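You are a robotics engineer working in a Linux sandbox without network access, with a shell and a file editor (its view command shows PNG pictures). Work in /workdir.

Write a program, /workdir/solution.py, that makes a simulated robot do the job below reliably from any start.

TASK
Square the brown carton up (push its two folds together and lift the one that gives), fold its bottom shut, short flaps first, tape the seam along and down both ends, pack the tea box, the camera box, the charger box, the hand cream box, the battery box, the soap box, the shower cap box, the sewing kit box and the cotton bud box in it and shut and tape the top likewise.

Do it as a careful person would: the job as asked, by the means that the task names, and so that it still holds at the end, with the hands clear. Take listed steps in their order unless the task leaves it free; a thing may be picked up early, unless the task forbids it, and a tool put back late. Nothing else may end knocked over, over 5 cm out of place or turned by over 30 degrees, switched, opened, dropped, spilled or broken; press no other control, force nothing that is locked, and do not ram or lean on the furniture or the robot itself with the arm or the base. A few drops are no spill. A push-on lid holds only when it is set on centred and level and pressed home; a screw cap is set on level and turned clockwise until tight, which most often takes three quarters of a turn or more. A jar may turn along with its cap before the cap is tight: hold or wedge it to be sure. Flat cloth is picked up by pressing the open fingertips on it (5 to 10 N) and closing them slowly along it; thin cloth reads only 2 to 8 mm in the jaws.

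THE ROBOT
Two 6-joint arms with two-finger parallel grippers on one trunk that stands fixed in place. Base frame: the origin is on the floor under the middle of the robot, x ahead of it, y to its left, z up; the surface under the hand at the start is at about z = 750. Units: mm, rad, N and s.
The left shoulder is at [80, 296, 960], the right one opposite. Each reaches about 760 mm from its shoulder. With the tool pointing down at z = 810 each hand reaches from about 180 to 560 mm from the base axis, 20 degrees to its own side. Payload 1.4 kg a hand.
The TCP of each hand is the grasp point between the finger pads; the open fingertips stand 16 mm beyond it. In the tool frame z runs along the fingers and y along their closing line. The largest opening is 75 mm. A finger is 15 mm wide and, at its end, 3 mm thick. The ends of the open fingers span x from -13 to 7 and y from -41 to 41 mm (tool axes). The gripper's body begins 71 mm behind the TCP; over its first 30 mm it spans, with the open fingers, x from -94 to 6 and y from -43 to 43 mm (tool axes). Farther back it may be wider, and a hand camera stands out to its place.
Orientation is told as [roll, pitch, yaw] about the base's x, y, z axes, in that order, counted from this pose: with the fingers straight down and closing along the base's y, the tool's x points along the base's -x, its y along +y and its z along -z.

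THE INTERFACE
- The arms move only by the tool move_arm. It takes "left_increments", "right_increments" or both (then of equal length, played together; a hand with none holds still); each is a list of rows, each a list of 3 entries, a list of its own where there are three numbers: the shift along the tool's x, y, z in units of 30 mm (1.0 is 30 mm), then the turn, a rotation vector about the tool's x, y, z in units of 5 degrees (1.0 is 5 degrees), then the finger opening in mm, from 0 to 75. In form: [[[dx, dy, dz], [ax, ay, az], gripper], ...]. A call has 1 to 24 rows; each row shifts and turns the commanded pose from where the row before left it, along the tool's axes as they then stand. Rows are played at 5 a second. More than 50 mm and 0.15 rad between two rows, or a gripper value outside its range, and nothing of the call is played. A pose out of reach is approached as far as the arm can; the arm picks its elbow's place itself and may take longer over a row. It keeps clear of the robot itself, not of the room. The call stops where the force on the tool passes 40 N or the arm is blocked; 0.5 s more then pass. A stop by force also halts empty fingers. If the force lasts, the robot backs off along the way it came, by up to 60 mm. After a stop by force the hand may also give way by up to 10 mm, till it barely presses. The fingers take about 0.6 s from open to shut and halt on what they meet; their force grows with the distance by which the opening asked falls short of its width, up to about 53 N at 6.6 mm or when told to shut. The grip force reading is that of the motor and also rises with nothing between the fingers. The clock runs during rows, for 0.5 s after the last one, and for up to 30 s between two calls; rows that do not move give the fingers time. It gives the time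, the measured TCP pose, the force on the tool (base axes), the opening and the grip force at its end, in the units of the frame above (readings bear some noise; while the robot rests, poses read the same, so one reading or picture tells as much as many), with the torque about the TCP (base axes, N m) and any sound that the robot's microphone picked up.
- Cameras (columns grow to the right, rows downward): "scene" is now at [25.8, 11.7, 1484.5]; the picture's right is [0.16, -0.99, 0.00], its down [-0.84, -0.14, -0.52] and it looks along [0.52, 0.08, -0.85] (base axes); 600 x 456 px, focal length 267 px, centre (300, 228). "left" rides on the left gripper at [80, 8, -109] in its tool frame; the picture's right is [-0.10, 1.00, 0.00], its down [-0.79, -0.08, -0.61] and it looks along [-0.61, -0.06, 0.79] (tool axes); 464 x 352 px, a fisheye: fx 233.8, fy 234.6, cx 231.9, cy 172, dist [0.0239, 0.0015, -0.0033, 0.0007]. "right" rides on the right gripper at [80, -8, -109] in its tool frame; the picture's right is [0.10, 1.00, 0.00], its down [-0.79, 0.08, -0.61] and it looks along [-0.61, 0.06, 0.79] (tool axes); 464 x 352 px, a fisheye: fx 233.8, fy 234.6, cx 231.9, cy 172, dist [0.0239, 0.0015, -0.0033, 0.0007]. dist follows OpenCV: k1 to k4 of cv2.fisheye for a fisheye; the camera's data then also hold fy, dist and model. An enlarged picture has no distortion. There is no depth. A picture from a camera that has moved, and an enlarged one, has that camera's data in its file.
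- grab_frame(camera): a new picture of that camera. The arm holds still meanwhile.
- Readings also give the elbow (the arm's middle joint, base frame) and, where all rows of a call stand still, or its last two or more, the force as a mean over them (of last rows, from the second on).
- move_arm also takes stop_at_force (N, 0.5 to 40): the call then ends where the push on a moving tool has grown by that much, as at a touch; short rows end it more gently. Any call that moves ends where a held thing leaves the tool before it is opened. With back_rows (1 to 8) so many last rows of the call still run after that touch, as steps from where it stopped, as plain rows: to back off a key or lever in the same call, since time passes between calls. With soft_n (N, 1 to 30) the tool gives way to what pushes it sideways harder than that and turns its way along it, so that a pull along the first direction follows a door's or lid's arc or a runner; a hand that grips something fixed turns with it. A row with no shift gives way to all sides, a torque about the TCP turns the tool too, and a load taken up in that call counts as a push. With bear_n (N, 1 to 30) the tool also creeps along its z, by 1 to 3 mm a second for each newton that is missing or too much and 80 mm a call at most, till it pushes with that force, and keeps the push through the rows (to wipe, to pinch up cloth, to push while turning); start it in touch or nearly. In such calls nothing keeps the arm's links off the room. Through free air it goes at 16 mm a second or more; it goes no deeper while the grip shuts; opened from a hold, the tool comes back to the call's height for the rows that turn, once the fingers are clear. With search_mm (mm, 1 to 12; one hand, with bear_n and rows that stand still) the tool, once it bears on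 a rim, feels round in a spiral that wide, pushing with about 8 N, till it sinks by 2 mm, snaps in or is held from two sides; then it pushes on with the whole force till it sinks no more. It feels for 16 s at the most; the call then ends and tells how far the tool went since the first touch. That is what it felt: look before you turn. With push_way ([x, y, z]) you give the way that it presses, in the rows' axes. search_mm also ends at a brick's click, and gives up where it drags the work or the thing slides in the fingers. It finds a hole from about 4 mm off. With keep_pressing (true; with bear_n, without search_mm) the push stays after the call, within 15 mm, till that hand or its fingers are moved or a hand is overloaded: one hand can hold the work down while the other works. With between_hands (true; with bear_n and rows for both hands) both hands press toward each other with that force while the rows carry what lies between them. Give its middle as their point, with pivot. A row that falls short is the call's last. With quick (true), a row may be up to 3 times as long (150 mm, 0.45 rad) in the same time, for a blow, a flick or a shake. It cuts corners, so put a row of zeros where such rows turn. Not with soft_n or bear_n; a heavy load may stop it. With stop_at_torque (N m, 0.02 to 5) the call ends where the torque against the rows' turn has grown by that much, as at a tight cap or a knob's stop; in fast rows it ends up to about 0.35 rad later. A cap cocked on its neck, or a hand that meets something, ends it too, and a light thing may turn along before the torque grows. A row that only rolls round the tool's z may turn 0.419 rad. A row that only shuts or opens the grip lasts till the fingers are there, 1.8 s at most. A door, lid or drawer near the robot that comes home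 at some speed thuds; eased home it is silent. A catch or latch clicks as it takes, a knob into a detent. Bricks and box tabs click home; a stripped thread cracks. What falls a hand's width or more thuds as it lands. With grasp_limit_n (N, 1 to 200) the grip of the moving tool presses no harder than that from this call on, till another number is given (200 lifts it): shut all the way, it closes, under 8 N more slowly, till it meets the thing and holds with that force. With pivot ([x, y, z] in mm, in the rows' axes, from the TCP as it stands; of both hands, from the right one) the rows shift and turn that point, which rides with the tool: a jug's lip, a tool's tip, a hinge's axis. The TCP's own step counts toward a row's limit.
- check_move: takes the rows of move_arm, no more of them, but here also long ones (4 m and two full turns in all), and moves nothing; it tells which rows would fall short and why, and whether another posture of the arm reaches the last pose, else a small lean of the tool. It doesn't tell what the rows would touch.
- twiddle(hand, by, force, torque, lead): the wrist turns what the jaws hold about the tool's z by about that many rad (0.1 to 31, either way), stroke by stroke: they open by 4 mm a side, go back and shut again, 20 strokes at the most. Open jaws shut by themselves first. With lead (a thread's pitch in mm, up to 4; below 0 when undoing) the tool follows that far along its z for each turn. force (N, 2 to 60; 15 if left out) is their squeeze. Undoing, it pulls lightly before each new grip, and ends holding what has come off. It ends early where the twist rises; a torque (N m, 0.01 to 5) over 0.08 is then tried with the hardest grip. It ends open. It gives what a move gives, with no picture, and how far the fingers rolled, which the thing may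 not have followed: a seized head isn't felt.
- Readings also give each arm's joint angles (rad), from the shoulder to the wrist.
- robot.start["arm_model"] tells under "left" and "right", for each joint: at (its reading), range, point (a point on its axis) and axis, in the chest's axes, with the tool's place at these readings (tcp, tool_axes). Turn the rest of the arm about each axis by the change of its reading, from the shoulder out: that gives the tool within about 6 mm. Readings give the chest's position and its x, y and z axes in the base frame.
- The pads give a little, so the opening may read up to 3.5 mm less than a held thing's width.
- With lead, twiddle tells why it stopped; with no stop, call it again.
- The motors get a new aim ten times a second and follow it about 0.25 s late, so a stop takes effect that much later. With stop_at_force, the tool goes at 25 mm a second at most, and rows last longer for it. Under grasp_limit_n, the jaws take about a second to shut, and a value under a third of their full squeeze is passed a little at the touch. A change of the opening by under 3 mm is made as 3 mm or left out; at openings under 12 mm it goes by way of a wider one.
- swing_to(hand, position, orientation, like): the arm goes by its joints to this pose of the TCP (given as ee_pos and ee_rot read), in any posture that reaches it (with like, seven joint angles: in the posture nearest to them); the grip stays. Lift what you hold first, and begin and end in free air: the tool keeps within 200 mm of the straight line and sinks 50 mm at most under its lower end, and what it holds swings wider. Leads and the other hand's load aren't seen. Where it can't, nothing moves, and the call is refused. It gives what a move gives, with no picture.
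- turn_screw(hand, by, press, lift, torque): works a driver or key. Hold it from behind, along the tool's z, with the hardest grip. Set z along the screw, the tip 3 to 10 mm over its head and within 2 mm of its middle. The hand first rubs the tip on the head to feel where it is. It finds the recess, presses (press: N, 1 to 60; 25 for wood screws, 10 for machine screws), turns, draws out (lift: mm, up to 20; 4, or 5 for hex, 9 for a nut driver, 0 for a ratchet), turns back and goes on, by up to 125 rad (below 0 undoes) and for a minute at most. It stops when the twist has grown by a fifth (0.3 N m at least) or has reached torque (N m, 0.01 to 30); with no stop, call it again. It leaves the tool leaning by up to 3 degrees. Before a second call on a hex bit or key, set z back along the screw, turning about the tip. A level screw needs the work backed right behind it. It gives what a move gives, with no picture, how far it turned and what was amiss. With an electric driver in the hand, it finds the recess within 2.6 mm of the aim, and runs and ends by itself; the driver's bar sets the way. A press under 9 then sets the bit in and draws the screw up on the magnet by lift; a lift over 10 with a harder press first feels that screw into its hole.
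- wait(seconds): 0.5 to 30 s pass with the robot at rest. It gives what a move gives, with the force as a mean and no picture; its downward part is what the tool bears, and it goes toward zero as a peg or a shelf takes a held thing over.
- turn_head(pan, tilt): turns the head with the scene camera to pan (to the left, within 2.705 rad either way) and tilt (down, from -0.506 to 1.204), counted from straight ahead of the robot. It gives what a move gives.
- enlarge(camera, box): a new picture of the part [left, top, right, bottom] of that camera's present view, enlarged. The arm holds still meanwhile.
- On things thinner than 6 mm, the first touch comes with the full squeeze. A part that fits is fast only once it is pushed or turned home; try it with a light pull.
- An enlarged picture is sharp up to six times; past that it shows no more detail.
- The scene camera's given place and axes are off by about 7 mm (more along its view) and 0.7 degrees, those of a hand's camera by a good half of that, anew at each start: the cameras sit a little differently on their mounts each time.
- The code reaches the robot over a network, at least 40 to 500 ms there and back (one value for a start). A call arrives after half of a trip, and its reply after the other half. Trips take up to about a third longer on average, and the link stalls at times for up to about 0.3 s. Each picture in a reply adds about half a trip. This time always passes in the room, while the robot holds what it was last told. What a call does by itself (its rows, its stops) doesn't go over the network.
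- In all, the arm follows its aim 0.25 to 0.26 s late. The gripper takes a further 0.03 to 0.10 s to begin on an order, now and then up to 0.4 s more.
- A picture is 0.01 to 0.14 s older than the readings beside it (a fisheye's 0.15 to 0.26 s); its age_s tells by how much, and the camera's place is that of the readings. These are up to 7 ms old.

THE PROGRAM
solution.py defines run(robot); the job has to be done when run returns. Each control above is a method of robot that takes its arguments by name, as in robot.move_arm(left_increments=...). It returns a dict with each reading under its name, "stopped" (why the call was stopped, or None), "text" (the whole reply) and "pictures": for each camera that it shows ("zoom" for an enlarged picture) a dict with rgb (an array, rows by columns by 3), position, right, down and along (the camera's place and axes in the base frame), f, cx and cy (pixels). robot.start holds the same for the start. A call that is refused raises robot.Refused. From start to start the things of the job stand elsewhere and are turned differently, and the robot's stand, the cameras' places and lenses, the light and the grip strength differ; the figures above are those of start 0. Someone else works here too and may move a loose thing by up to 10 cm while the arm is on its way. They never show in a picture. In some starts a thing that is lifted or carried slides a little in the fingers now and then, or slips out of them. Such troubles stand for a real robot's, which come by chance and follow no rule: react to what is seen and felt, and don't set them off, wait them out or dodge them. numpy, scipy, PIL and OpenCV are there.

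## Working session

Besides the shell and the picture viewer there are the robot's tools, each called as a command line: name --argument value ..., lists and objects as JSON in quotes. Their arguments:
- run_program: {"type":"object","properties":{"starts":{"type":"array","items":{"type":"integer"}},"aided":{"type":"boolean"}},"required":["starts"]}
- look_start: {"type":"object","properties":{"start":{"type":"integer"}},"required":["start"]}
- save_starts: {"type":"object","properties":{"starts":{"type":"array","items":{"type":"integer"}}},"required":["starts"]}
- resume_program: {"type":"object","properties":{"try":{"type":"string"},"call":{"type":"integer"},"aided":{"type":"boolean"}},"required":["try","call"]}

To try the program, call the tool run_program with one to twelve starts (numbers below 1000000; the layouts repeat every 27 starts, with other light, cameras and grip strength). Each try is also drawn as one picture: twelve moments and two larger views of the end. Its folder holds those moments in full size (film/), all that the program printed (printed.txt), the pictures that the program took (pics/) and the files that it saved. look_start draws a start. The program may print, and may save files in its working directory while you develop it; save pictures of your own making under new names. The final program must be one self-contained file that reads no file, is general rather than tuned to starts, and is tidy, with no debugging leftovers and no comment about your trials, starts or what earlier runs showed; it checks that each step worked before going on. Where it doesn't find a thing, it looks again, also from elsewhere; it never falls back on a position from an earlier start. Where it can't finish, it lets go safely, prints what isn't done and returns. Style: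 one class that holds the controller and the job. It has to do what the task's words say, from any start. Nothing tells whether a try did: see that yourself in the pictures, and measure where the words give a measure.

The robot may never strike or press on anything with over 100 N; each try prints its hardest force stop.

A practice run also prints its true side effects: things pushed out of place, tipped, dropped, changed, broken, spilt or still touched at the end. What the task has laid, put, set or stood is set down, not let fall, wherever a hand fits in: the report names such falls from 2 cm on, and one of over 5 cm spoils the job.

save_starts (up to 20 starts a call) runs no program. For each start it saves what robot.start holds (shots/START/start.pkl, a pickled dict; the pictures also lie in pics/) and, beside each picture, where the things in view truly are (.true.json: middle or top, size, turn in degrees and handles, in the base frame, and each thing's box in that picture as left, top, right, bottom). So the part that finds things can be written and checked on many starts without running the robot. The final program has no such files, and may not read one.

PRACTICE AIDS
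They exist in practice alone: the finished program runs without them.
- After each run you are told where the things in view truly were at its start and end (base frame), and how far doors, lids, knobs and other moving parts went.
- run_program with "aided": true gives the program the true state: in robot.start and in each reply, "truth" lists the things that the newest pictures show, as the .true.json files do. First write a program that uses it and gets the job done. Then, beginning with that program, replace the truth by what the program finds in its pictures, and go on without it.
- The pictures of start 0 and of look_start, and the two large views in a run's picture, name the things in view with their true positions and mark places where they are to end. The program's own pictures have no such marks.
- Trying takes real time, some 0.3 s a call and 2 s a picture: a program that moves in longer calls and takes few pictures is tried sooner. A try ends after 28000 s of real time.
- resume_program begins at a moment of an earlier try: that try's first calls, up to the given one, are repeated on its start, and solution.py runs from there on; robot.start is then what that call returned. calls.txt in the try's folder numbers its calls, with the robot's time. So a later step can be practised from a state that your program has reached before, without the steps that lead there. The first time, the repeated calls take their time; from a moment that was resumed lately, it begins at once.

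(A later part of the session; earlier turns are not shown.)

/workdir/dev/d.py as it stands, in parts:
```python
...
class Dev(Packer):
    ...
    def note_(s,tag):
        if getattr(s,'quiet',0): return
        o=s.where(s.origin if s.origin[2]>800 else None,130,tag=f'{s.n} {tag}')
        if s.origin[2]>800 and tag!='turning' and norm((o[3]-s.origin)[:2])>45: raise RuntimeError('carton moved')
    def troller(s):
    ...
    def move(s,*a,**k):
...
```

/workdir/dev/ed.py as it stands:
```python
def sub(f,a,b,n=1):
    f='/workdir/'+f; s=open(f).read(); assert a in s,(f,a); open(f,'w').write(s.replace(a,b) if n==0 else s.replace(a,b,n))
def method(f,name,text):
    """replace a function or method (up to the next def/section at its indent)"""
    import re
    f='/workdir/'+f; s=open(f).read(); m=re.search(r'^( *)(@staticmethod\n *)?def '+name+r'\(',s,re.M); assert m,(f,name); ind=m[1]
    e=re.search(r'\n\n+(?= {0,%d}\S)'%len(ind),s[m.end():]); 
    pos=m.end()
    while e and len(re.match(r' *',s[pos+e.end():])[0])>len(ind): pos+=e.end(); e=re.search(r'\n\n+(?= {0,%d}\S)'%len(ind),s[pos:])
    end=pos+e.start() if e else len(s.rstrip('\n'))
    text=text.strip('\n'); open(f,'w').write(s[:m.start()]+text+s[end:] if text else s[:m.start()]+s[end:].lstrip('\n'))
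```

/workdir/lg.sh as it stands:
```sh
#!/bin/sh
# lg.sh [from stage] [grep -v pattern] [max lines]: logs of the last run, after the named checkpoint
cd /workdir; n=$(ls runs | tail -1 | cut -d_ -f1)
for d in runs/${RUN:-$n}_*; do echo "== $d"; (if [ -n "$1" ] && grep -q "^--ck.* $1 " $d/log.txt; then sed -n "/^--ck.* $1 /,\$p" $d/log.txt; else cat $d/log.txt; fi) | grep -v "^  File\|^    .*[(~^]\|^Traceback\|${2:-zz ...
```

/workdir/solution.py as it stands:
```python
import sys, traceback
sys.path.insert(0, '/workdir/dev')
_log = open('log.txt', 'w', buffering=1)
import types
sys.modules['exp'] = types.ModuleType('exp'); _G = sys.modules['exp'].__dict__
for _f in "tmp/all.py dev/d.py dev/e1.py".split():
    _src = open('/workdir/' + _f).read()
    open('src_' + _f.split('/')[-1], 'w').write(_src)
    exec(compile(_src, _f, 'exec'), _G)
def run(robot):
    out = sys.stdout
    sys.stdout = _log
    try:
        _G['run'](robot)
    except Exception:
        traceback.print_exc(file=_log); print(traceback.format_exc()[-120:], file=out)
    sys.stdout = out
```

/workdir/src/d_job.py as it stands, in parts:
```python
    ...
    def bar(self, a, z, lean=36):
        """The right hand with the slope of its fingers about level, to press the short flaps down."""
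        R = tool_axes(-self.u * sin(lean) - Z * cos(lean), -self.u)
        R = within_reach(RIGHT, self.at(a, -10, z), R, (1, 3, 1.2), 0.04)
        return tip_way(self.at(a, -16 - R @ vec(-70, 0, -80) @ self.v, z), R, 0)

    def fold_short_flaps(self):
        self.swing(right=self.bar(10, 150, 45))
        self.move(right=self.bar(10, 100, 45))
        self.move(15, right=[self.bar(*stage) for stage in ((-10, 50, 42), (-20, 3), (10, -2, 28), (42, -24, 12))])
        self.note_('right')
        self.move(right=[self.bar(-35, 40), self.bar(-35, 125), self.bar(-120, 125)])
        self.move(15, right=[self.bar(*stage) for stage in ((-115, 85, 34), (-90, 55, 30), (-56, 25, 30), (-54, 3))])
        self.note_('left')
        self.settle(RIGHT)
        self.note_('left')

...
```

run_program --starts '[0,1,7]' --aided true

```text
start 0: the program ran to its end; ended at 384 s after 241 calls; force stops 0; side effects: post carton right bottom is still touched; picture: runs/110_start0/film.png
truly, at the start (base frame, mm): brown carton middle [375.0, -38.0, 752.0], turned -78.0 degrees; tea box middle [364.0, 145.0, 773.0], turned -100.0 degrees; brown carton inside top [331.0, -47.0, 838.0], turned -78.0 degrees; camera box middle [471.0, 197.0, 772.0], turned -64.0 degrees; charger box middle [549.0, 112.0, 767.0], turned 169.0 degrees; hand cream box middle [350.0, 265.0, 768.0], turned 124.0 degrees; battery box middle [645.0, 132.0, 764.0], turned 36.0 degrees; soap box middle [647.0, 230.0, 762.0], turned 177.0 degrees; shower cap box middle [362.0, 346.0, 762.0], turned -168.0 degrees; sewing kit box middle [495.0, 290.0, 760.0], turned 75.0 degrees; cotton bud box middle [628.0, -119.0, 761.0], turned -148.0 degrees; brown carton front bottom flap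 middle [283.0, -57.0, 752.0], turned to 0.0 degrees (shut 90.0, open 0.0); brown carton left bottom flap middle [279.0, -22.0, 759.0], turned to 0.0 degrees (shut 90.0, open 0.0); brown carton left wall middle [367.0, -4.0, 759.0], turned to 2.0 degrees (shut 90.0, open 0.0); brown carton back bottom flap middle [317.0, -223.0, 762.0], turned to 0.0 degrees (shut 90.0, open 0.0); brown carton back wall middle [409.0, -204.0, 762.0], turned to 178.0 degrees (shut 90.0, open 0.0)
truly, at the end (base frame, mm): brown carton middle [393.0, -197.0, 886.0], turned -77.0 degrees; tea box middle [408.0, 457.0, 773.0], turned -170.0 degrees; brown carton inside top [478.0, -176.0, 931.0], turned -77.0 degrees; camera box middle [312.0, 442.0, 772.0], turned 32.0 degrees; charger box middle [504.0, 443.0, 767.0], turned -161.0 degrees; hand cream box middle [350.0, 265.0, 768.0], turned 124.0 degrees; battery box middle [564.0, 358.0, 764.0], turned 26.0 degrees; soap box middle [647.0, 230.0, 762.0], turned 177.0 degrees; shower cap box middle [362.0, 346.0, 762.0], turned -168.0 degrees; sewing kit box middle [495.0, 290.0, 760.0], turned 75.0 degrees; cotton bud box middle [548.0, 218.0, 761.0], turned -130.0 degrees; brown carton front bottom flap middle [392.0, -197.0, 980.0], turned to -1.4 degrees (shut 90.0, open 0.0); brown carton left bottom flap middle [454.0, -77.0, 974.0], turned to 20.8 degrees (shut 90.0, open 0.0); brown carton left wall middle [451.0, -62.0, 886.0], turned to 87.3 degrees (shut 90.0, open 0.0); brown carton right bottom flap middle [499.0, -258.0, 945.0], turned to 74.3 degrees (shut 90.0, open 0.0); brown carton back wall middle [564.0, -164.0, 886.0], turned to 92.7 degrees (shut 90.0, open 0.0)
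truly, parts that move: brown carton front bottom flap turns from 90 (shut) to 0 (open) degrees: 0 at the start, -1.5 to 0.1 on the way, -1.4 at the end; brown carton left bottom flap turns from 90 (shut) to 0 (open) degrees: 0 at the start, -2.2 to 24.1 on the way, 20.8 at the end; brown carton left wall turns from 90 (shut) to 0 (open) degrees: 2 at the start, 2 to 119.5 on the way, 87.3 at the end; brown carton back bottom flap turns from 90 (shut) to 0 (open) degrees: 0 at the start, -1.5 to 1.5 on the way, -1.5 at the end; brown carton back wall turns from 90 (shut) to 0 (open) degrees: 178 at the start, 60.5 to 178 on the way, 92.7 at the end; brown carton back top flap turns from 90 (shut) to 0 (open) degrees: 0 at the start, 0 to 0 on the way, 0 at the end; brown carton left top flap turns from 90 (shut) to 0 (open) degrees: 0 at the start, 0 to 0.2 on the way, 0.1 at the end; brown carton front top flap turns from 90 (shut) to 0 (open) degrees: 0 at the start, 0 to 0 on the way, 0 at the end
es
  File "tmp/all.py", line 1185, in fold_short_flaps
  File "dev/d.py", line 112, in note_
RuntimeError: carton moved

start 1: the program ran to its end; ended at 386 s after 241 calls; force stops 0; side effects: post carton right bottom is still touched; picture: runs/110_start1/film.png
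truly, at the start (base frame, mm): brown carton middle [470.0, -60.0, 752.0], turned -90.0 degrees; tea box middle [409.0, 318.0, 773.0], turned -147.0 degrees; brown carton inside top [425.0, -60.0, 838.0], turned -90.0 degrees; camera box middle [517.0, 304.0, 772.0], turned 94.0 degrees; charger box middle [616.0, 211.0, 767.0], turned -134.0 degrees; hand cream box middle [540.0, 130.0, 768.0], turned -87.0 degrees; battery box middle [711.0, -104.0, 764.0], turned -3.0 degrees; soap box middle [449.0, 214.0, 762.0], turned 11.0 degrees; shower cap box middle [713.0, 95.0, 762.0], turned -14.0 degrees; sewing kit box middle [340.0, 221.0, 760.0], turned 140.0 degrees; cotton bud box middle [660.0, -239.0, 761.0], turned 65.0 degrees; blue tape gun middle [488.0, -461.0, 779.0], turned 2.0 degrees; brown carton back bottom flap middle [376.0, -230.0, 762.0], turned to 0.0 degrees (shut 90.0, open 0.0); brown carton left bottom flap middle [380.0, -25.0, 759.0], turned to 0.0 degrees (shut 90.0, open 0.0); brown carton left wall middle [470.0, -25.0, 759.0], turned to 2.0 degrees (shut 90.0, open 0.0); brown carton front bottom flap middle [376.0, -60.0, 752.0], turned to 0.0 degrees (shut 90.0, open 0.0)
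truly, at the end (base frame, mm): brown carton middle [392.0, -193.0, 886.0], turned -73.0 degrees; tea box middle [409.0, 318.0, 773.0], turned -147.0 degrees; brown carton inside top [475.0, -168.0, 931.0], turned -73.0 degrees; camera box middle [517.0, 304.0, 772.0], turned 94.0 degrees; charger box middle [616.0, 211.0, 767.0], turned -134.0 degrees; hand cream box middle [493.0, 449.0, 768.0], turned 19.0 degrees; battery box middle [604.0, 432.0, 764.0], turned 13.0 degrees; soap box middle [449.0, 214.0, 762.0], turned 11.0 degrees; shower cap box middle [327.0, 449.0, 762.0], turned 27.0 degrees; sewing kit box middle [340.0, 221.0, 760.0], turned 140.0 degrees; cotton bud box middle [648.0, 358.0, 761.0], turned 6.0 degrees; brown carton left bottom flap middle [445.0, -70.0, 974.0], turned to 20.9 degrees (shut 90.0, open 0.0); brown carton front bottom flap middle [391.0, -193.0, 980.0], turned to -1.5 degrees (shut 90.0, open 0.0); brown carton left wall middle [441.0, -55.0, 886.0], turned to 87.2 degrees (shut 90.0, open 0.0); brown carton right bottom flap middle [501.0, -249.0, 947.0], turned to 70.9 degrees (shut 90.0, open 0.0); brown carton back bottom flap middle [561.0, -151.0, 980.0], turned to -1.5 degrees (shut 90.0, open 0.0)
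truly, parts that move: brown carton back bottom flap turns from 90 (shut) to 0 (open) degrees: 0 at the start, -1.5 to 0 on the way, -1.5 at the end; brown carton left bottom flap turns from 90 (shut) to 0 (open) degrees: 0 at the start, -2.9 to 24.5 on the way, 20.9 at the end; brown carton left wall turns from 90 (shut) to 0 (open) degrees: 2 at the start, 2 to 94.3 on the way, 87.2 at the end; brown carton front bottom flap turns from 90 (shut) to 0 (open) degrees: 0 at the start, -1.5 to 0 on the way, -1.5 at the end; brown carton back wall turns from 90 (shut) to 0 (open) degrees: 178 at the start, 57.4 to 178 on the way, 96.2 at the end; brown carton back top flap turns from 90 (shut) to 0 (open) degrees: 0 at the start, 0 to 0 on the way, 0 at the end; brown carton left top flap turns from 90 (shut) to 0 (open) degrees: 0 at the start, 0 to 0 on the way, 0 at the end; brown carton front top flap turns from 90 (shut) to 0 (open) degrees: 0 at the start, 0 to 0 on the way, 0 at the end
es
  File "tmp/all.py", line 1185, in fold_short_flaps
  File "dev/d.py", line 112, in note_
RuntimeError: carton moved

start 7: the program ran to its end; ended at 350 s after 204 calls; force stops 0; side effects: post carton right bottom is still touched; picture: runs/110_start7/film.png
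truly, at the start (base frame, mm): brown carton middle [377.0, 15.0, 752.0], turned -93.0 degrees; tea box middle [345.0, 465.0, 773.0], turned 89.0 degrees; brown carton inside top [332.0, 18.0, 838.0], turned -93.0 degrees; camera box middle [368.0, 332.0, 772.0], turned 51.0 degrees; charger box middle [317.0, 197.0, 767.0], turned 23.0 degrees; hand cream box middle [516.0, 265.0, 768.0], turned -16.0 degrees; battery box middle [578.0, 1.0, 764.0], turned 157.0 degrees; soap box middle [460.0, 199.0, 762.0], turned -177.0 degrees; shower cap box middle [604.0, -104.0, 762.0], turned -87.0 degrees; sewing kit box middle [513.0, 354.0, 760.0], turned -74.0 degrees; cotton bud box middle [579.0, 162.0, 761.0], turned 39.0 degrees; brown carton front bottom flap middle [283.0, 20.0, 752.0], turned to 0.0 degrees (shut 90.0, open 0.0); brown carton left bottom flap middle [289.0, 55.0, 759.0], turned to 0.0 degrees (shut 90.0, open 0.0); brown carton back bottom flap middle [273.0, -149.0, 762.0], turned to 0.0 degrees (shut 90.0, open 0.0); brown carton left wall middle [379.0, 50.0, 759.0], turned to 2.0 degrees (shut 90.0, open 0.0); brown carton back wall middle [367.0, -154.0, 762.0], turned to 178.0 degrees (shut 90.0, open 0.0)
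truly, at the end (base frame, mm): brown carton middle [381.0, -211.0, 886.0], turned -70.0 degrees; tea box middle [345.0, 465.0, 773.0], turned 89.0 degrees; brown carton inside top [463.0, -182.0, 931.0], turned -70.0 degrees; camera box middle [368.0, 332.0, 772.0], turned 51.0 degrees; charger box middle [472.0, 498.0, 767.0], turned 24.0 degrees; hand cream box middle [516.0, 265.0, 768.0], turned -16.0 degrees; battery box middle [318.0, 238.0, 764.0], turned 168.0 degrees; soap box middle [278.0, 372.0, 762.0], turned -136.0 degrees; shower cap box middle [431.0, 412.0, 762.0], turned -28.0 degrees; sewing kit box middle [513.0, 354.0, 760.0], turned -74.0 degrees; cotton bud box middle [615.0, 514.0, 761.0], turned 20.0 degrees; brown carton left bottom flap middle [428.0, -86.0, 974.0], turned to 21.0 degrees (shut 90.0, open 0.0); brown carton front bottom flap middle [380.0, -212.0, 980.0], turned to -1.4 degrees (shut 90.0, open 0.0); brown carton left wall middle [423.0, -71.0, 886.0], turned to 87.3 degrees (shut 90.0, open 0.0); brown carton right bottom flap middle [493.0, -261.0, 945.0], turned to 74.3 degrees (shut 90.0, open 0.0); brown carton back wall middle [547.0, -160.0, 886.0], turned to 92.7 degrees (shut 90.0, open 0.0)
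truly, parts that move: brown carton front bottom flap turns from 90 (shut) to 0 (open) degrees: 0 at the start, -1.5 to 0.1 on the way, -1.4 at the end; brown carton left bottom flap turns from 90 (shut) to 0 (open) degrees: 0 at the start, -3.4 to 24.5 on the way, 21 at the end; brown carton back bottom flap turns from 90 (shut) to 0 (open) degrees: 0 at the start, -0.7 to 0 on the way, -0.7 at the end; brown carton left wall turns from 90 (shut) to 0 (open) degrees: 2 at the start, 2 to 121.8 on the way, 87.3 at the end; brown carton back wall turns from 90 (shut) to 0 (open) degrees: 178 at the start, 58.2 to 178 on the way, 92.7 at the end; brown carton back top flap turns from 90 (shut) to 0 (open) degrees: 0 at the start, 0 to 0.4 on the way, 0.4 at the end; brown carton left top flap turns from 90 (shut) to 0 (open) degrees: 0 at the start, 0 to 0.3 on the way, 0.2 at the end; brown carton front top flap turns from 90 (shut) to 0 (open) degrees: 0 at the start, 0 to 0 on the way, 0 at the end
es
  File "tmp/all.py", line 1185, in fold_short_flaps
  File "dev/d.py", line 112, in note_
RuntimeError: carton moved
```

```bash
cd /workdir; ./lg.sh creased "" 90
```

```text
== runs/110_start0
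--ck 237 creased t 375.5
  240 right mid=477,-180,886 y13 phi90 r0 sh87 lb21 rb74
RuntimeError: carton moved
== runs/110_start1
--ck 237 creased t 377.6
  240 right mid=475,-172,886 y17 phi90 r0 sh87 lb21 rb71
RuntimeError: carton moved
== runs/110_start7
--ck 200 creased t 341.0
  203 right mid=463,-185,886 y20 phi90 r0 sh87 lb21 rb74
RuntimeError: carton moved
```

```bash
cd /workdir && cat > tmp/ed1.py <<'E'
import sys; sys.path.insert(0,'dev')
from ed import *
sub('src/d_job.py',"        self.move(15, right=[self.bar(*stage) for stage in ((-10, 50, 42), (-20, 3), (10, -2, 28), (42, -24, 12))])",
"""        stages = ((-35, 15, 43), (-36, -6, 50)) if self.upright else ((-35, 0), (-38, -35))
        self.move(15, right=[self.bar(*stage) for stage in ((-10, 50, 42), *stages)])""")
sub('dev/d.py',"if s.origin[2]>800 and tag!='turning' and norm","if s.origin[2]>800 and tag not in('turning','near','squeezed') and norm")
E
python3 tmp/ed1.py; python3 dry.py 7 | tail -8
```

```text
  near fold_long_flaps 1241 right -2 body fflap
finish True
  lean drag 993 left [  0. -30.   0.]
tea:l4 cam:l0   lean way_in 1642 left [ -6. -24.   0.]
cha:l12 han:l6 bat:l2 bat:l0 soa:l0 sho:l0 sew:l0 cot:l0   tight swivel 1205 left 0.0 [378. -72. 867.] [ 35.  50. 130. -88.  57.  75.]
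  tight fold_long_flaps 1235 left 0.0 [367. -77. 858.] [ 37.  50. 133. -88.  62.  75.]
finish True
dry ok
```

run_program --starts '[0,1,7]' --aided true

```text
start 0: the program ran to its end; ended at 848 s after 540 calls; force stops 0; side effects: none; picture: runs/111_start0/film.png
truly, at the start (base frame, mm): brown carton middle [375.0, -38.0, 752.0], turned -78.0 degrees; tea box middle [364.0, 145.0, 773.0], turned -100.0 degrees; brown carton inside top [331.0, -47.0, 838.0], turned -78.0 degrees; camera box middle [471.0, 197.0, 772.0], turned -64.0 degrees; charger box middle [549.0, 112.0, 767.0], turned 169.0 degrees; hand cream box middle [350.0, 265.0, 768.0], turned 124.0 degrees; battery box middle [645.0, 132.0, 764.0], turned 36.0 degrees; soap box middle [647.0, 230.0, 762.0], turned 177.0 degrees; shower cap box middle [362.0, 346.0, 762.0], turned -168.0 degrees; sewing kit box middle [495.0, 290.0, 760.0], turned 75.0 degrees; cotton bud box middle [628.0, -119.0, 761.0], turned -148.0 degrees; brown carton front bottom flap middle [283.0, -57.0, 752.0], turned to 0.0 degrees (shut 90.0, open 0.0); brown carton left bottom flap middle [279.0, -22.0, 759.0], turned to 0.0 degrees (shut 90.0, open 0.0); brown carton left wall middle [367.0, -4.0, 759.0], turned to 2.0 degrees (shut 90.0, open 0.0); brown carton back bottom flap middle [317.0, -223.0, 762.0], turned to 0.0 degrees (shut 90.0, open 0.0); brown carton back wall middle [409.0, -204.0, 762.0], turned to 178.0 degrees (shut 90.0, open 0.0)
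truly, at the end (base frame, mm): brown carton middle [509.0, -19.0, 802.0], turned -90.0 degrees; tea box middle [453.0, 39.0, 780.0], turned 92.0 degrees; brown carton inside top [423.0, -19.0, 758.0], turned -90.0 degrees; hand cream box middle [559.0, 307.0, 768.0], turned -150.0 degrees; battery box middle [558.0, 370.0, 764.0], turned 27.0 degrees; soap box middle [630.0, 201.0, 762.0], turned 172.0 degrees; shower cap box middle [362.0, 346.0, 762.0], turned -168.0 degrees; cotton bud box middle [664.0, 407.0, 761.0], turned -169.0 degrees; brown carton left wall middle [423.0, 100.0, 802.0], turned to 87.9 degrees (shut 90.0, open 0.0); brown carton left top flap middle [422.0, 126.0, 884.0], turned to -36.1 degrees (shut 90.0, open 0.0); brown carton left bottom flap middle [424.0, 57.0, 755.0], turned to 89.8 degrees (shut 90.0, open 0.0); brown carton front top flap middle [510.0, -19.0, 896.0], turned to -1.5 degrees (shut 90.0, open 0.0); brown carton front bottom flap middle [466.0, -19.0, 752.0], turned to 90.0 degrees (shut 90.0, open 0.0); carton leaflet middle [822.0, -45.0, 883.0], turned -91.0 degrees; brown carton right top flap middle [423.0, -169.0, 884.0], turned to -36.6 degrees (shut 90.0, open 0.0); brown carton back bottom flap middle [379.0, -24.0, 752.0], turned to 90.1 degrees (shut 90.0, open 0.0)
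truly, parts that move: brown carton front bottom flap turns from 90 (shut) to 0 (open) degrees: 0 at the start, -1.5 to 90.2 on the way, 90 at the end; brown carton left bottom flap turns from 90 (shut) to 0 (open) degrees: 0 at the start, -2.4 to 99.1 on the way, 89.8 at the end; brown carton left wall turns from 90 (shut) to 0 (open) degrees: 2 at the start, 2 to 120.4 on the way, 87.9 at the end; brown carton back bottom flap turns from 90 (shut) to 0 (open) degrees: 0 at the start, -1.6 to 90.3 on the way, 90.1 at the end; brown carton back wall turns from 90 (shut) to 0 (open) degrees: 178 at the start, 59.6 to 178 on the way, 92.1 at the end; brown carton back top flap turns from 90 (shut) to 0 (open) degrees: 0 at the start, 0 to 0.8 on the way, 0.8 at the end; brown carton left top flap turns from 90 (shut) to 0 (open) degrees: 0 at the start, -38.6 to 2.3 on the way, -36.1 at the end; brown carton front top flap turns from 90 (shut) to 0 (open) degrees: 0 at the start, -1.5 to 9.9 on the way, -1.5 at the end
 File "dev/d.py", line 155, in stages
  File "tmp/all.py", line 1698, in pack
RuntimeError: cannot pack the charger box

start 1: the program ran to its end; ended at 547 s after 334 calls; force stops 0; side effects: none; picture: runs/111_start1/film.png
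truly, at the start (base frame, mm): brown carton middle [470.0, -60.0, 752.0], turned -90.0 degrees; tea box middle [409.0, 318.0, 773.0], turned -147.0 degrees; brown carton inside top [425.0, -60.0, 838.0], turned -90.0 degrees; camera box middle [517.0, 304.0, 772.0], turned 94.0 degrees; charger box middle [616.0, 211.0, 767.0], turned -134.0 degrees; hand cream box middle [540.0, 130.0, 768.0], turned -87.0 degrees; battery box middle [711.0, -104.0, 764.0], turned -3.0 degrees; soap box middle [449.0, 214.0, 762.0], turned 11.0 degrees; shower cap box middle [713.0, 95.0, 762.0], turned -14.0 degrees; sewing kit box middle [340.0, 221.0, 760.0], turned 140.0 degrees; cotton bud box middle [660.0, -239.0, 761.0], turned 65.0 degrees; blue tape gun middle [488.0, -461.0, 779.0], turned 2.0 degrees; brown carton back bottom flap middle [376.0, -230.0, 762.0], turned to 0.0 degrees (shut 90.0, open 0.0); brown carton left bottom flap middle [380.0, -25.0, 759.0], turned to 0.0 degrees (shut 90.0, open 0.0); brown carton left wall middle [470.0, -25.0, 759.0], turned to 2.0 degrees (shut 90.0, open 0.0); brown carton front bottom flap middle [376.0, -60.0, 752.0], turned to 0.0 degrees (shut 90.0, open 0.0)
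truly, at the end (base frame, mm): brown carton middle [456.0, -67.0, 803.0], turned -91.0 degrees; tea box middle [409.0, 318.0, 773.0], turned -147.0 degrees; brown carton inside top [369.0, -66.0, 758.0], turned -91.0 degrees; camera box middle [517.0, 304.0, 772.0], turned 94.0 degrees; charger box middle [616.0, 211.0, 767.0], turned -134.0 degrees; hand cream box middle [350.0, 435.0, 768.0], turned 25.0 degrees; battery box middle [600.0, 384.0, 764.0], turned 8.0 degrees; soap box middle [449.0, 214.0, 762.0], turned 11.0 degrees; shower cap box middle [524.0, 438.0, 762.0], turned 18.0 degrees; sewing kit box middle [340.0, 221.0, 760.0], turned 140.0 degrees; cotton bud box middle [614.0, 307.0, 761.0], turned 1.0 degrees; brown carton left top flap middle [370.0, 55.0, 892.0], turned to 0.0 degrees (shut 90.0, open 0.0); brown carton back top flap middle [283.0, -67.0, 896.0], turned to 1.1 degrees (shut 90.0, open 0.0); brown carton left wall middle [370.0, 55.0, 802.0], turned to 89.3 degrees (shut 90.0, open 0.0); brown carton back wall middle [282.0, -67.0, 802.0], turned to 90.7 degrees (shut 90.0, open 0.0); brown carton left bottom flap middle [370.0, 12.0, 756.0], turned to 89.9 degrees (shut 90.0, open 0.0)
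truly, parts that move: brown carton back bottom flap turns from 90 (shut) to 0 (open) degrees: 0 at the start, -1.7 to 90.3 on the way, 90.3 at the end; brown carton left bottom flap turns from 90 (shut) to 0 (open) degrees: 0 at the start, -2.5 to 91.9 on the way, 89.9 at the end; brown carton left wall turns from 90 (shut) to 0 (open) degrees: 2 at the start, 2 to 95 on the way, 89.3 at the end; brown carton front bottom flap turns from 90 (shut) to 0 (open) degrees: 0 at the start, -1.5 to 89.9 on the way, 89.9 at the end; brown carton back wall turns from 90 (shut) to 0 (open) degrees: 178 at the start, 56.9 to 178 on the way, 90.7 at the end; brown carton back top flap turns from 90 (shut) to 0 (open) degrees: 0 at the start, 0 to 1.1 on the way, 1.1 at the end; brown carton left top flap turns from 90 (shut) to 0 (open) degrees: 0 at the start, 0 to 0 on the way, 0 at the end; brown carton front top flap turns from 90 (shut) to 0 (open) degrees: 0 at the start, -0.6 to 0 on the way, 0 at the end

  File "tmp/all.py", line 652, in play
  File "tmp/all.py", line 657, in halt
RuntimeError: a hand could not get there

start 7: the program ran to its end; ended at 349 s after 203 calls; force stops 0; side effects: post carton back bottom is still touched; picture: runs/111_start7/film.png
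truly, at the start (base frame, mm): brown carton middle [377.0, 15.0, 752.0], turned -93.0 degrees; tea box middle [345.0, 465.0, 773.0], turned 89.0 degrees; brown carton inside top [332.0, 18.0, 838.0], turned -93.0 degrees; camera box middle [368.0, 332.0, 772.0], turned 51.0 degrees; charger box middle [317.0, 197.0, 767.0], turned 23.0 degrees; hand cream box middle [516.0, 265.0, 768.0], turned -16.0 degrees; battery box middle [578.0, 1.0, 764.0], turned 157.0 degrees; soap box middle [460.0, 199.0, 762.0], turned -177.0 degrees; shower cap box middle [604.0, -104.0, 762.0], turned -87.0 degrees; sewing kit box middle [513.0, 354.0, 760.0], turned -74.0 degrees; cotton bud box middle [579.0, 162.0, 761.0], turned 39.0 degrees; brown carton front bottom flap middle [283.0, 20.0, 752.0], turned to 0.0 degrees (shut 90.0, open 0.0); brown carton left bottom flap middle [289.0, 55.0, 759.0], turned to 0.0 degrees (shut 90.0, open 0.0); brown carton back bottom flap middle [273.0, -149.0, 762.0], turned to 0.0 degrees (shut 90.0, open 0.0); brown carton left wall middle [379.0, 50.0, 759.0], turned to 2.0 degrees (shut 90.0, open 0.0); brown carton back wall middle [367.0, -154.0, 762.0], turned to 178.0 degrees (shut 90.0, open 0.0)
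truly, at the end (base frame, mm): brown carton middle [492.0, -84.0, 752.0], turned -83.0 degrees; tea box middle [345.0, 465.0, 773.0], turned 89.0 degrees; camera box middle [368.0, 332.0, 772.0], turned 51.0 degrees; charger box middle [475.0, 499.0, 767.0], turned 25.0 degrees; hand cream box middle [516.0, 265.0, 768.0], turned -16.0 degrees; battery box middle [321.0, 236.0, 764.0], turned 167.0 degrees; soap box middle [276.0, 373.0, 762.0], turned -135.0 degrees; shower cap box middle [436.0, 419.0, 762.0], turned -15.0 degrees; sewing kit box middle [513.0, 354.0, 760.0], turned -74.0 degrees; cotton bud box middle [617.0, 516.0, 761.0], turned 20.0 degrees; brown carton back bottom flap middle [409.0, -181.0, 901.0], turned to 2.0 degrees (shut 90.0, open 0.0); brown carton back wall middle [502.0, -170.0, 902.0], turned to 120.5 degrees (shut 90.0, open 0.0); brown carton left bottom flap middle [393.0, -16.0, 828.0], turned to -1.2 degrees (shut 90.0, open 0.0); brown carton left wall middle [482.0, -6.0, 828.0], turned to 59.5 degrees (shut 90.0, open 0.0); brown carton front bottom flap middle [399.0, -96.0, 752.0], turned to 1.0 degrees (shut 90.0, open 0.0); brown carton back top flap middle [595.0, -158.0, 902.0], turned to 0.5 degrees (shut 90.0, open 0.0)
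truly, parts that move: brown carton front bottom flap turns from 90 (shut) to 0 (open) degrees: 0 at the start, 0 to 1 on the way, 1 at the end; brown carton left bottom flap turns from 90 (shut) to 0 (open) degrees: 0 at the start, -2.9 to 0.1 on the way, -1.2 at the end; brown carton back bottom flap turns from 90 (shut) to 0 (open) degrees: 0 at the start, -1 to 2 on the way, 2 at the end; brown carton left wall turns from 90 (shut) to 0 (open) degrees: 2 at the start, 2 to 122.1 on the way, 59.5 at the end; brown carton back wall turns from 90 (shut) to 0 (open) degrees: 178 at the start, 57.9 to 178 on the way, 120.5 at the end; brown carton back top flap turns from 90 (shut) to 0 (open) degrees: 0 at the start, 0 to 0.5 on the way, 0.5 at the end; brown carton left top flap turns from 90 (shut) to 0 (open) degrees: 0 at the start, 0 to 0.3 on the way, 0.2 at the end; brown carton front top flap turns from 90 (shut) to 0 (open) degrees: 0 at the start, 0 to 0 on the way, 0 at the end
es
  File "tmp/all.py", line 1186, in fold_short_flaps
  File "dev/d.py", line 112, in note_
RuntimeError: carton moved
```

```bash
cd /workdir; ./lg.sh long "" 90
```

```text
== runs/111_start0
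--ck 226 long t 379.7
230 gun [ 402. -587.] 29 m=0.61 None
239 roller [ 2.6  3.1 -7.1] m=0.98 seen [160.9  -8.5  31.4]
  roller true [156.5  -5.8  35.2] read [163.4  -1.1  34.1]
  roller true [136.8   3.3 -53.6] read [134.    2.3 -58. ]
246 lays True rip l tip=[-76.  -5.   8.] err=[-1. -5.  1.] op=52.7 r tip=[133.  -2.  -6.] err=[-1. -2. -0.] op=21.8 
248 lays True rip, rip l tip=[-76.  -4.   8.] err=[-1. -5.  1.] op=52.7 r tip=[38. -3. 18.] err=[ 3. -3. -1.] op=21.8 
  roller true [38.3 -2.  19.4] read [37.6 -3.4 17.9]
255 lays True rip, rip, rip rip, rip, rip l tip=[-80.  63.   6.] err=[ 0. -1. -4.] op=0.0 r tip=[-110.   -3.   16.] err=[ 2. -3. -3.] op=21.8 
  255 far edge mid=430,-155,886 y29 phi90 r-0 sh88 Bb90 lb90
  roller true [-110.4   -6.6   19.1] read [-110.1   -2.5   16.4]
TEXT 258 the left forearm leant on something, up to 6 N
259 lays True rip l tip=[-80.  63.   6.] err=[ 0. -1. -4.] op=0.0 r tip=[-137.    2.  -52.] err=[-0.  2.  6.] op=21.8 
  259 down mid=430,-155,886 y29 phi90 r-0 sh88 Bb90 lb90
  roller true [-138.    -0.3  -53. ] read [-137.1    1.5  -52.4]
finish True
--ck 272 taped t 467.0
275 carton 426 -156 29 89 90 90 89 90 in=0.96 ar=0.00 err=[-4. -0.] -0.3 sh1 Bb90 fb90 lb90 rb90 snap
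281 carton 445 -80 -2 87 90 90 90 90 in=0.98 ar=0.00 err=[-3. -1.] -0.7 sh-1 Bb90 fb90 rb90
286 carton 448 -74 -6 87 90 90 90 90 in=0.98 ar=0.00 err=[-3. -2.] -0.4 sh-1 Bb90 fb90 rb90
  288 near mid=454,-97,886 y-0 phi90 r-0 sh88 lb90 rb90
  290 squeezed mid=466,-105,886 y-1 phi90 r-0 sh88 fb90 rb90
  292 turning mid=452,-105,916 y1 phi113 r-4 sh88 lb90 rb90
  294 turning mid=529,-95,839 y-19 phi180 r0 sh88 fb90
  296 turning mid=529,-95,839 y-19 phi180 r0 sh88 fb90
  298 turning mid=529,-95,839 y-19 phi180 r0 sh88 fb90
  300 turning mid=533,-94,839 y-20 phi180 r0 sh88 fb90 ft10
305 carton 525 -118 -9 90 1 -2 -2 3 in=0.94 ar=0.06 err=[-4.  2.] -0.1 sh-2 fb90
--ck 305 over t 519.7
  307 pinched mid=528,-121,841 y-9 phi180 r-1 sh88 lb90
  309 50 mid=518,-77,847 y-0 phi230 r-1 sh88 lb90
  312 right mid=518,-74,847 y-0 phi230 r-1 sh88
  314 regrasped mid=521,-75,845 y-2 phi230 r0 sh88
318 carton 408 -24 0 90 0 0 3 0 in=0.97 ar=0.00 err=[-5. -3.] -0.4 sh-2
--ck 318 upright t 545.5
  319 splayed mid=420,-21,802 y-1 phi270 r0 sh88 lt-39 rb90 rt-38
324 carton 415 -22 1 90 -35 -33 4 0 in=0.96 ar=0.00 err=[-5. -1.] 1.3 sh-2 lt-36 rt-37
--ck 324 splayed t 556.2
330 carton 415 -22 1 90 -35 -33 3 -1 in=0.97 ar=0.00 err=[-5. -1.] 1.4 sh-2 lt-36 rt-37
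333 tea l grasp c=17 pitch=89 at=[412. 462. 773.] d=[-5.  4. -3.],0 sc=2.6 true=[-5.  5. -3.],-0 tilt=90
    err pick [3. 1. 4.] op 74.7
340 carton 415 -22 1 90 -35 -33 3 0 in=0.97 ar=0.00 err=[-5. -1.] 1.3 sh-2 lt-36 rt-37
l tip=[-40.  29. -60.] err=[-2.  1.  0.] op=60.5 
  in: | tea  -59,32,22 y-1 t90
352 camer l grasp c=0 pitch=75 at=[321. 442. 773.] d=[-3.  2. -1.],-0 sc=1.7 true=[-3.  5. -0.],-0 tilt=0
365 camer l grasp c=0 pitch=89 at=[306. 412. 772.] d=[-0. -1. -3.],0 sc=1.8 true=[-5.  6. -3.],-0 tilt=0
    err pick [5. 2. 4.] op 72.2
    err pick [4. 1. 3.] op 49.5
373 carton 415 -22 1 90 -35 -33 4 0 in=0.92 ar=0.00 err=[-5. -1.] 1.3 sh-2 lt-36 rt-37
l tip=[-39. -37. -59.] err=[-1. -2.  3.] op=49.5 
  in: | tea  -60,38,22 y1 t90 | came -57,-34,22 y1 t0
387 soap l grasp c=2 pitch=58 at=[644. 229. 762.] d=[-1.  4.  1.],0 sc=1.3 true=[-4.  2.  1.],-0 tilt=0
    err pick [-3.  2. -4.] op 43.7
    err put [ 3. -1.  9.] op 43.7
401 soap l grasp c=10 pitch=58 at=[626. 204. 762.] d=[ 3. -1.  0.],0 sc=1.2 true=[-3.  4.  0.],1 tilt=0
    err pick [-1. -0. -4.] op 43.7
    err put [2. 0. 3.] op 43.7
414 soap l grasp c=18 pitch=58 at=[626. 204. 762.] d=[ 1. -1. -2.],-1 sc=1.3 true=[-5.  5. -2.],-0 tilt=0
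    err put [ 4. -0.  7.] op 43.7
428 soap l grasp c=26 pitch=58 at=[626. 204. 762.] d=[ 4. -2. -1.],0 sc=1.2 true=[-4.  4. -1.],-0 tilt=0
    err pick [-2.  0. -4.] op 43.7
    err put [ 4. -0.  6.] op 43.7
441 sewin l grasp c=0 pitch=75 at=[493. 290. 760.] d=[-3. -1. -5.],1 sc=2.4 true=[-4. -1. -5.],-1 tilt=0
    err pick [ 3. -1.  6.] op 62.8
    err pick [ 2. -1.  4.] op 38.9
    err put [-1.  1. 12.] op 39.1
TEXT 455 left hand out of reach, approached as far as the arm can: row 1 (row 1: the arm can't take that pose from this posture; short by 0.0 mm and 0
459 soap l grasp c=34 pitch=58 at=[626. 204. 762.] d=[ 4. -1. -1.],-2 sc=1.2 true=[-4.  4. -1.],-1 tilt=0
    err pick [-2.  1. -6.] op 65.9
    err pick [ 2.  1. -5.] op 43.7
476 hand  l grasp c=0 pitch=75 at=[348. 266. 768.] d=[-2. -1. -2.],-0 sc=1.7 true=[-4.  0. -2.],-1 tilt=0
    err pick [19. -2. -3.] op 56.9
    err pick [18. -2. -4.] op 34.9
    err put [-7.  5. -6.] op 35.3
493 hand  l grasp c=8 pitch=75 at=[578. 284. 768.] d=[12. -6. -5.],-0 sc=1.0 true=[ 23. -22.  -5.],-1 tilt=0
    err pick [-4. -1. 22.] op 58.3
509 soap l grasp c=42 pitch=58 at=[628. 201. 762.] d=[-0.  5. -0.],-1 sc=1.1 true=[-3.  4. -0.],-1 tilt=0
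    err pick [-4.  1. -6.] op 66.1
    err pick [-1.  2. -6.] op 43.7
526 soap l grasp c=50 pitch=58 at=[626. 204. 762.] d=[ 3.  2. -2.],-0 sc=1.2 true=[-2.  3. -2.],-1 tilt=0
    err pick [-2.  1. -5.] op 65.9
    err pick [ 3.  0. -5.] op 43.7
RuntimeError: cannot pack the charger box
== runs/111_start1
--ck 255 long t 414.4
259 gun [ 395. -603.] 27 m=0.61 None
271 roller [ 2.7  6.8 20.6] m=0.92 seen [158.6  21.3  31.4]
  roller true [151.8  18.9  35.8] read [164.8   1.1  36.7]
  roller true [135.2  -3.5 -53.4] read [134.    0.9 -58.5]
277 lays True rip l tip=[-76.  -7.  15.] err=[ 0. -7.  8.] op=52.6 r tip=[135.  -1.  -6.] err=[ 1. -1. -0.] op=21.8 
279 lays True rip, rip l tip=[-76.  -6.  14.] err=[ 0. -5.  7.] op=52.6 r tip=[39. -2. 19.] err=[ 4. -2.  0.] op=21.8 
  roller true [ 39.4 -10.4  19.4] read [38.6 -2.4 19.5]
286 lays True rip, rip rip, rip, rip l tip=[-78.  63.  14.] err=[ 2. -1.  4.] op=0.0 r tip=[-103.   -3.   17.] err=[ 9. -3. -2.] op=21.8 
  286 far edge mid=430,-147,886 y31 phi90 r-0 sh89 Bb90 fb90 lb90
  roller true [-99.4  -9.4  19. ] read [-102.8   -2.6   16.8]
290 lays True rip l tip=[-78.  63.  14.] err=[ 2. -1.  4.] op=0.0 r tip=[-138.    2.  -56.] err=[-1.  2.  2.] op=21.8 
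  290 down mid=430,-147,886 y31 phi90 r-0 sh89 Bb90 lb90
  roller true [-140.6   -4.7  -57.1] read [-138.     2.   -55.9]
finish True
--ck 303 taped t 501.9
306 carton 433 -145 31 90 90 90 90 89 in=0.98 ar=0.00 err=[3. 2.] -0.2 sh1 Bb90 fb90 lb90 rb90 snap
311 carton 446 -75 -3 91 90 90 90 90 in=0.98 ar=0.00 err=[2. 5.] -0.6 sh2 Bb90 fb90 rb90
  313 near mid=448,-78,886 y-2 phi90 r0 sh89 lb90 rb90
  315 squeezed mid=452,-72,886 y-2 phi90 r0 sh89 fb90 lb90 rb90
  317 turning mid=449,-73,913 y-2 phi124 r1 sh89 lb90 rb90
  319 turning mid=420,-68,897 y-2 phi201 r0 sh89
  321 turning mid=405,-68,905 y-4 phi219 r2 sh89
  323 turning mid=435,-68,854 y-3 phi214 r1 sh89
  325 turning mid=433,-64,841 y-6 phi237 r-0 sh89
330 carton 420 -69 -1 90 -2 3 0 -9 in=0.96 ar=0.00 err=[50. -2.] -0.5 sh-1
331 carton 419 -69 -1 90 -2 3 1 -10 in=0.96 ar=0.00 err=[50. -2.] -0.3 sh-1
--ck 331 over t 542.2
TEXT 333 left hand out of reach, approached as far as the arm can: row 4 (row 4: the arm would meet the robot's body; short by 20.0 mm and 0.052 rad)
TEXT 334 left hand out of reach, approached as far as the arm can: row 1 (row 1: the arm would meet the robot's body; short by 41.0 mm and 0.122 rad)
RuntimeError: a hand could not get there
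== runs/111_start7
7 carton 364 -67 -3 2 in=0.96 ar=0.01 err=[-7.  2.] 0.4 sh1
8 carton 365 -67 -3 2 in=0.96 ar=0.01 err=[-7.  2.] 0.5 sh1
sightings [18, 19] [True, True]
cal [-0.  -0.8 -0.6 -1.  -0.5  1.3] [-0.3 -0.   0.1 -0.1  0.1 -1.5] [-0.7 -1.1  2.9  0.2 -0.1 -0. ] [-4.5 -1.4  3.9 -0.1  0.1 -0.1] [ 0.8 -3.1  5.6  0
world [ 5.9 -2.   0.1]
27 carton 375 -71 -3 2 in=0.97 ar=0.00 err=[ 3. -2.] 0.5 sh1
--ck 27 stock t 44.1
30 gun [ 417. -368.] -18 m=0.83 err=[ -5. -10.] 1 tilt=0
32 gun [ 418. -364.] -18 m=0.83 err=[-5. -6.] 1 tilt=0
40 gun [ 405. -592.] 29 m=0.83 err=[-7. -6.] 0 tilt=0
--ck 41 gun t 67.9
46 charg l grasp c=0 pitch=75 at=[322. 196. 767.] d=[3. 2. 3.],-2 sc=1.3 true=[8. 0. 3.],-1 tilt=0
    err put [3. 1. 7.] op 47.4
60 soap l grasp c=1 pitch=66 at=[466. 197. 762.] d=[3. 2. 4.],0 sc=1.2 true=[ 9. -0.  4.],0 tilt=0
TEXT 67 left hand out of reach, approached as far as the arm can: row 1 (row 1: the arm would meet the robot's body; short by 5.0 mm and 0.017 rad)
TEXT 68 left hand out of reach, approached as far as the arm can: row 1 (row 1: the arm would meet the robot's body; short by 9.0 mm and 0.035 rad)
TEXT 69 left hand out of reach, approached as far as the arm can: row 1 (row 1: the arm would meet the robot's body; short by 9.0 mm and 0.035 rad)
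TEXT 70 left hand out of reach, approached as far as the arm can: row 1 (row 1: the arm would meet the robot's body; short by 8.0 mm and 0.017 rad)
TEXT 71 left hand out of reach, approached as far as the arm can: row 1 (row 1: the arm would meet the robot's body; short by 14.0 mm and 0.017 rad)
TEXT 72 left hand out of reach, approached as far as the arm can: row 1 (row 1: the arm would meet the robot's body; short by 19.0 mm and 0.017 rad)
    err put [-4.  2. 18.] op 43.8
TEXT 73 left hand out of reach, approached as far as the arm can: row 1 (row 1: the arm would meet the robot's body; short by 19.0 mm and 0.017 rad)
TEXT 74 left hand out of reach, approached as far as the arm can: row 1 (row 1: the arm would meet the robot's body; short by 15.0 mm and 0.035 rad)
TEXT 75 left hand out of reach, approached as far as the arm can: row 1 (row 1: the arm would meet the robot's body; short by 17.0 mm and 0.017 rad)
TEXT 76 left hand out of reach, approached as far as the arm can: row 1 (row 1: the arm would meet the robot's body; short by 19.0 mm and 0.017 rad)
80 batte l grasp c=2 pitch=58 at=[584.  -2. 764.] d=[9. 3. 6.],0 sc=2.0 true=[16. -0.  6.],-0 tilt=0
    err pick [ 0. -4.  1.] op 44.8
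    err put [ 2. -0.  5.] op 44.8
96 cotto l grasp c=2 pitch=58 at=[585. 160. 761.] d=[6. 3. 4.],-0 sc=1.6 true=[12.  1.  4.],-1 tilt=0
    err pick [-4. -0.  0.] op 63.7
    err put [ 5.  2. 10.] op 39.0
115 showe r grasp c=11 pitch=52 at=[ 610. -106.  762.] d=[-2. -1.  0.],1 sc=1.5 true=[ 3. -3.  0.],0 tilt=0
    err put [1. 2. 3.] op 55.0
131 showe l grasp c=12 pitch=75 at=[468. -16. 774.] d=[ 6.  6. 11.],0 sc=1.9 true=[ 9.  3. 11.],0 tilt=2
    err put [ 7.  1. 14.] op 41.0
--ck 145 cleared t 226.6
148 carton 375 -71 -3 2 in=0.96 ar=0.00 err=[ 3. -2.] 0.5 sh1
154 carton 502 -162 -1 2 in=0.96 ar=0.00 err=[ 3. -3.] 0.3 sh1
168 carton 508 -122 -1 70 in=0.97 ar=0.03 err=[ 4. -2.] -0.4 sh-1
--ck 168 lying t 275.0
177 carton 448 -123 9 97 in=0.96 ar=0.03 err=[-49.  19.] -0.2 sh-12
179 carton 449 -124 9 92 in=0.96 ar=0.05 err=[-48.  17.] -0.2 sh-16
181 carton 450 -125 9 92 in=0.97 ar=0.07 err=[-48.  17.] -0.3 sh-17
--ck 182 stand t 306.2
190 carton 444 -125 6 94 8 8 0 -2 in=0.94 ar=0.08 err=[-54.  16.] -4.0 sh-15
199 carton 444 -125 6 94 25 9 0 -2 in=0.94 ar=0.08 err=[-53.  16.] -3.6 sh-15
--ck 199 creased t 340.2
  202 right mid=497,-127,826 y7 phi0 r-0 sh60
RuntimeError: carton moved
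```

```bash
cd /workdir
sed -n 168,177p runs/111_start7/calls.txt | cut -c1-220; sed -n 476,482p runs/111_start0/calls.txt | cut -c1-200; ls runs/111_start7/film; python3 dev/off.py 111 t7:168 t7:177 t1:330 t0:305 t0:373 t0:476
```

```text
168 275.1 s enlarge
169 278.6 s move_arm
170 282.3 s move_arm
171 285.6 s move_arm
172 288.1 s move_arm
173 291.2 s move_arm
174 295.9 s move_arm
175 299.3 s move_arm
176 300.2 s move_arm
177 300.4 s enlarge
476 766.5 s grab_frame
477 767.5 s move_arm
478 768.3 s move_arm
479 769.1 s move_arm
480 769.9 s move_arm
481 771.3 s move_arm
482 774.3 s move_arm
00_0s.png
01_21s.png
02_51s.png
03_69s.png
04_91s.png
05_109s.png
06_138s.png
07_164s.png
08_210s.png
09_250s.png
10_313s.png
11_349s.png
```

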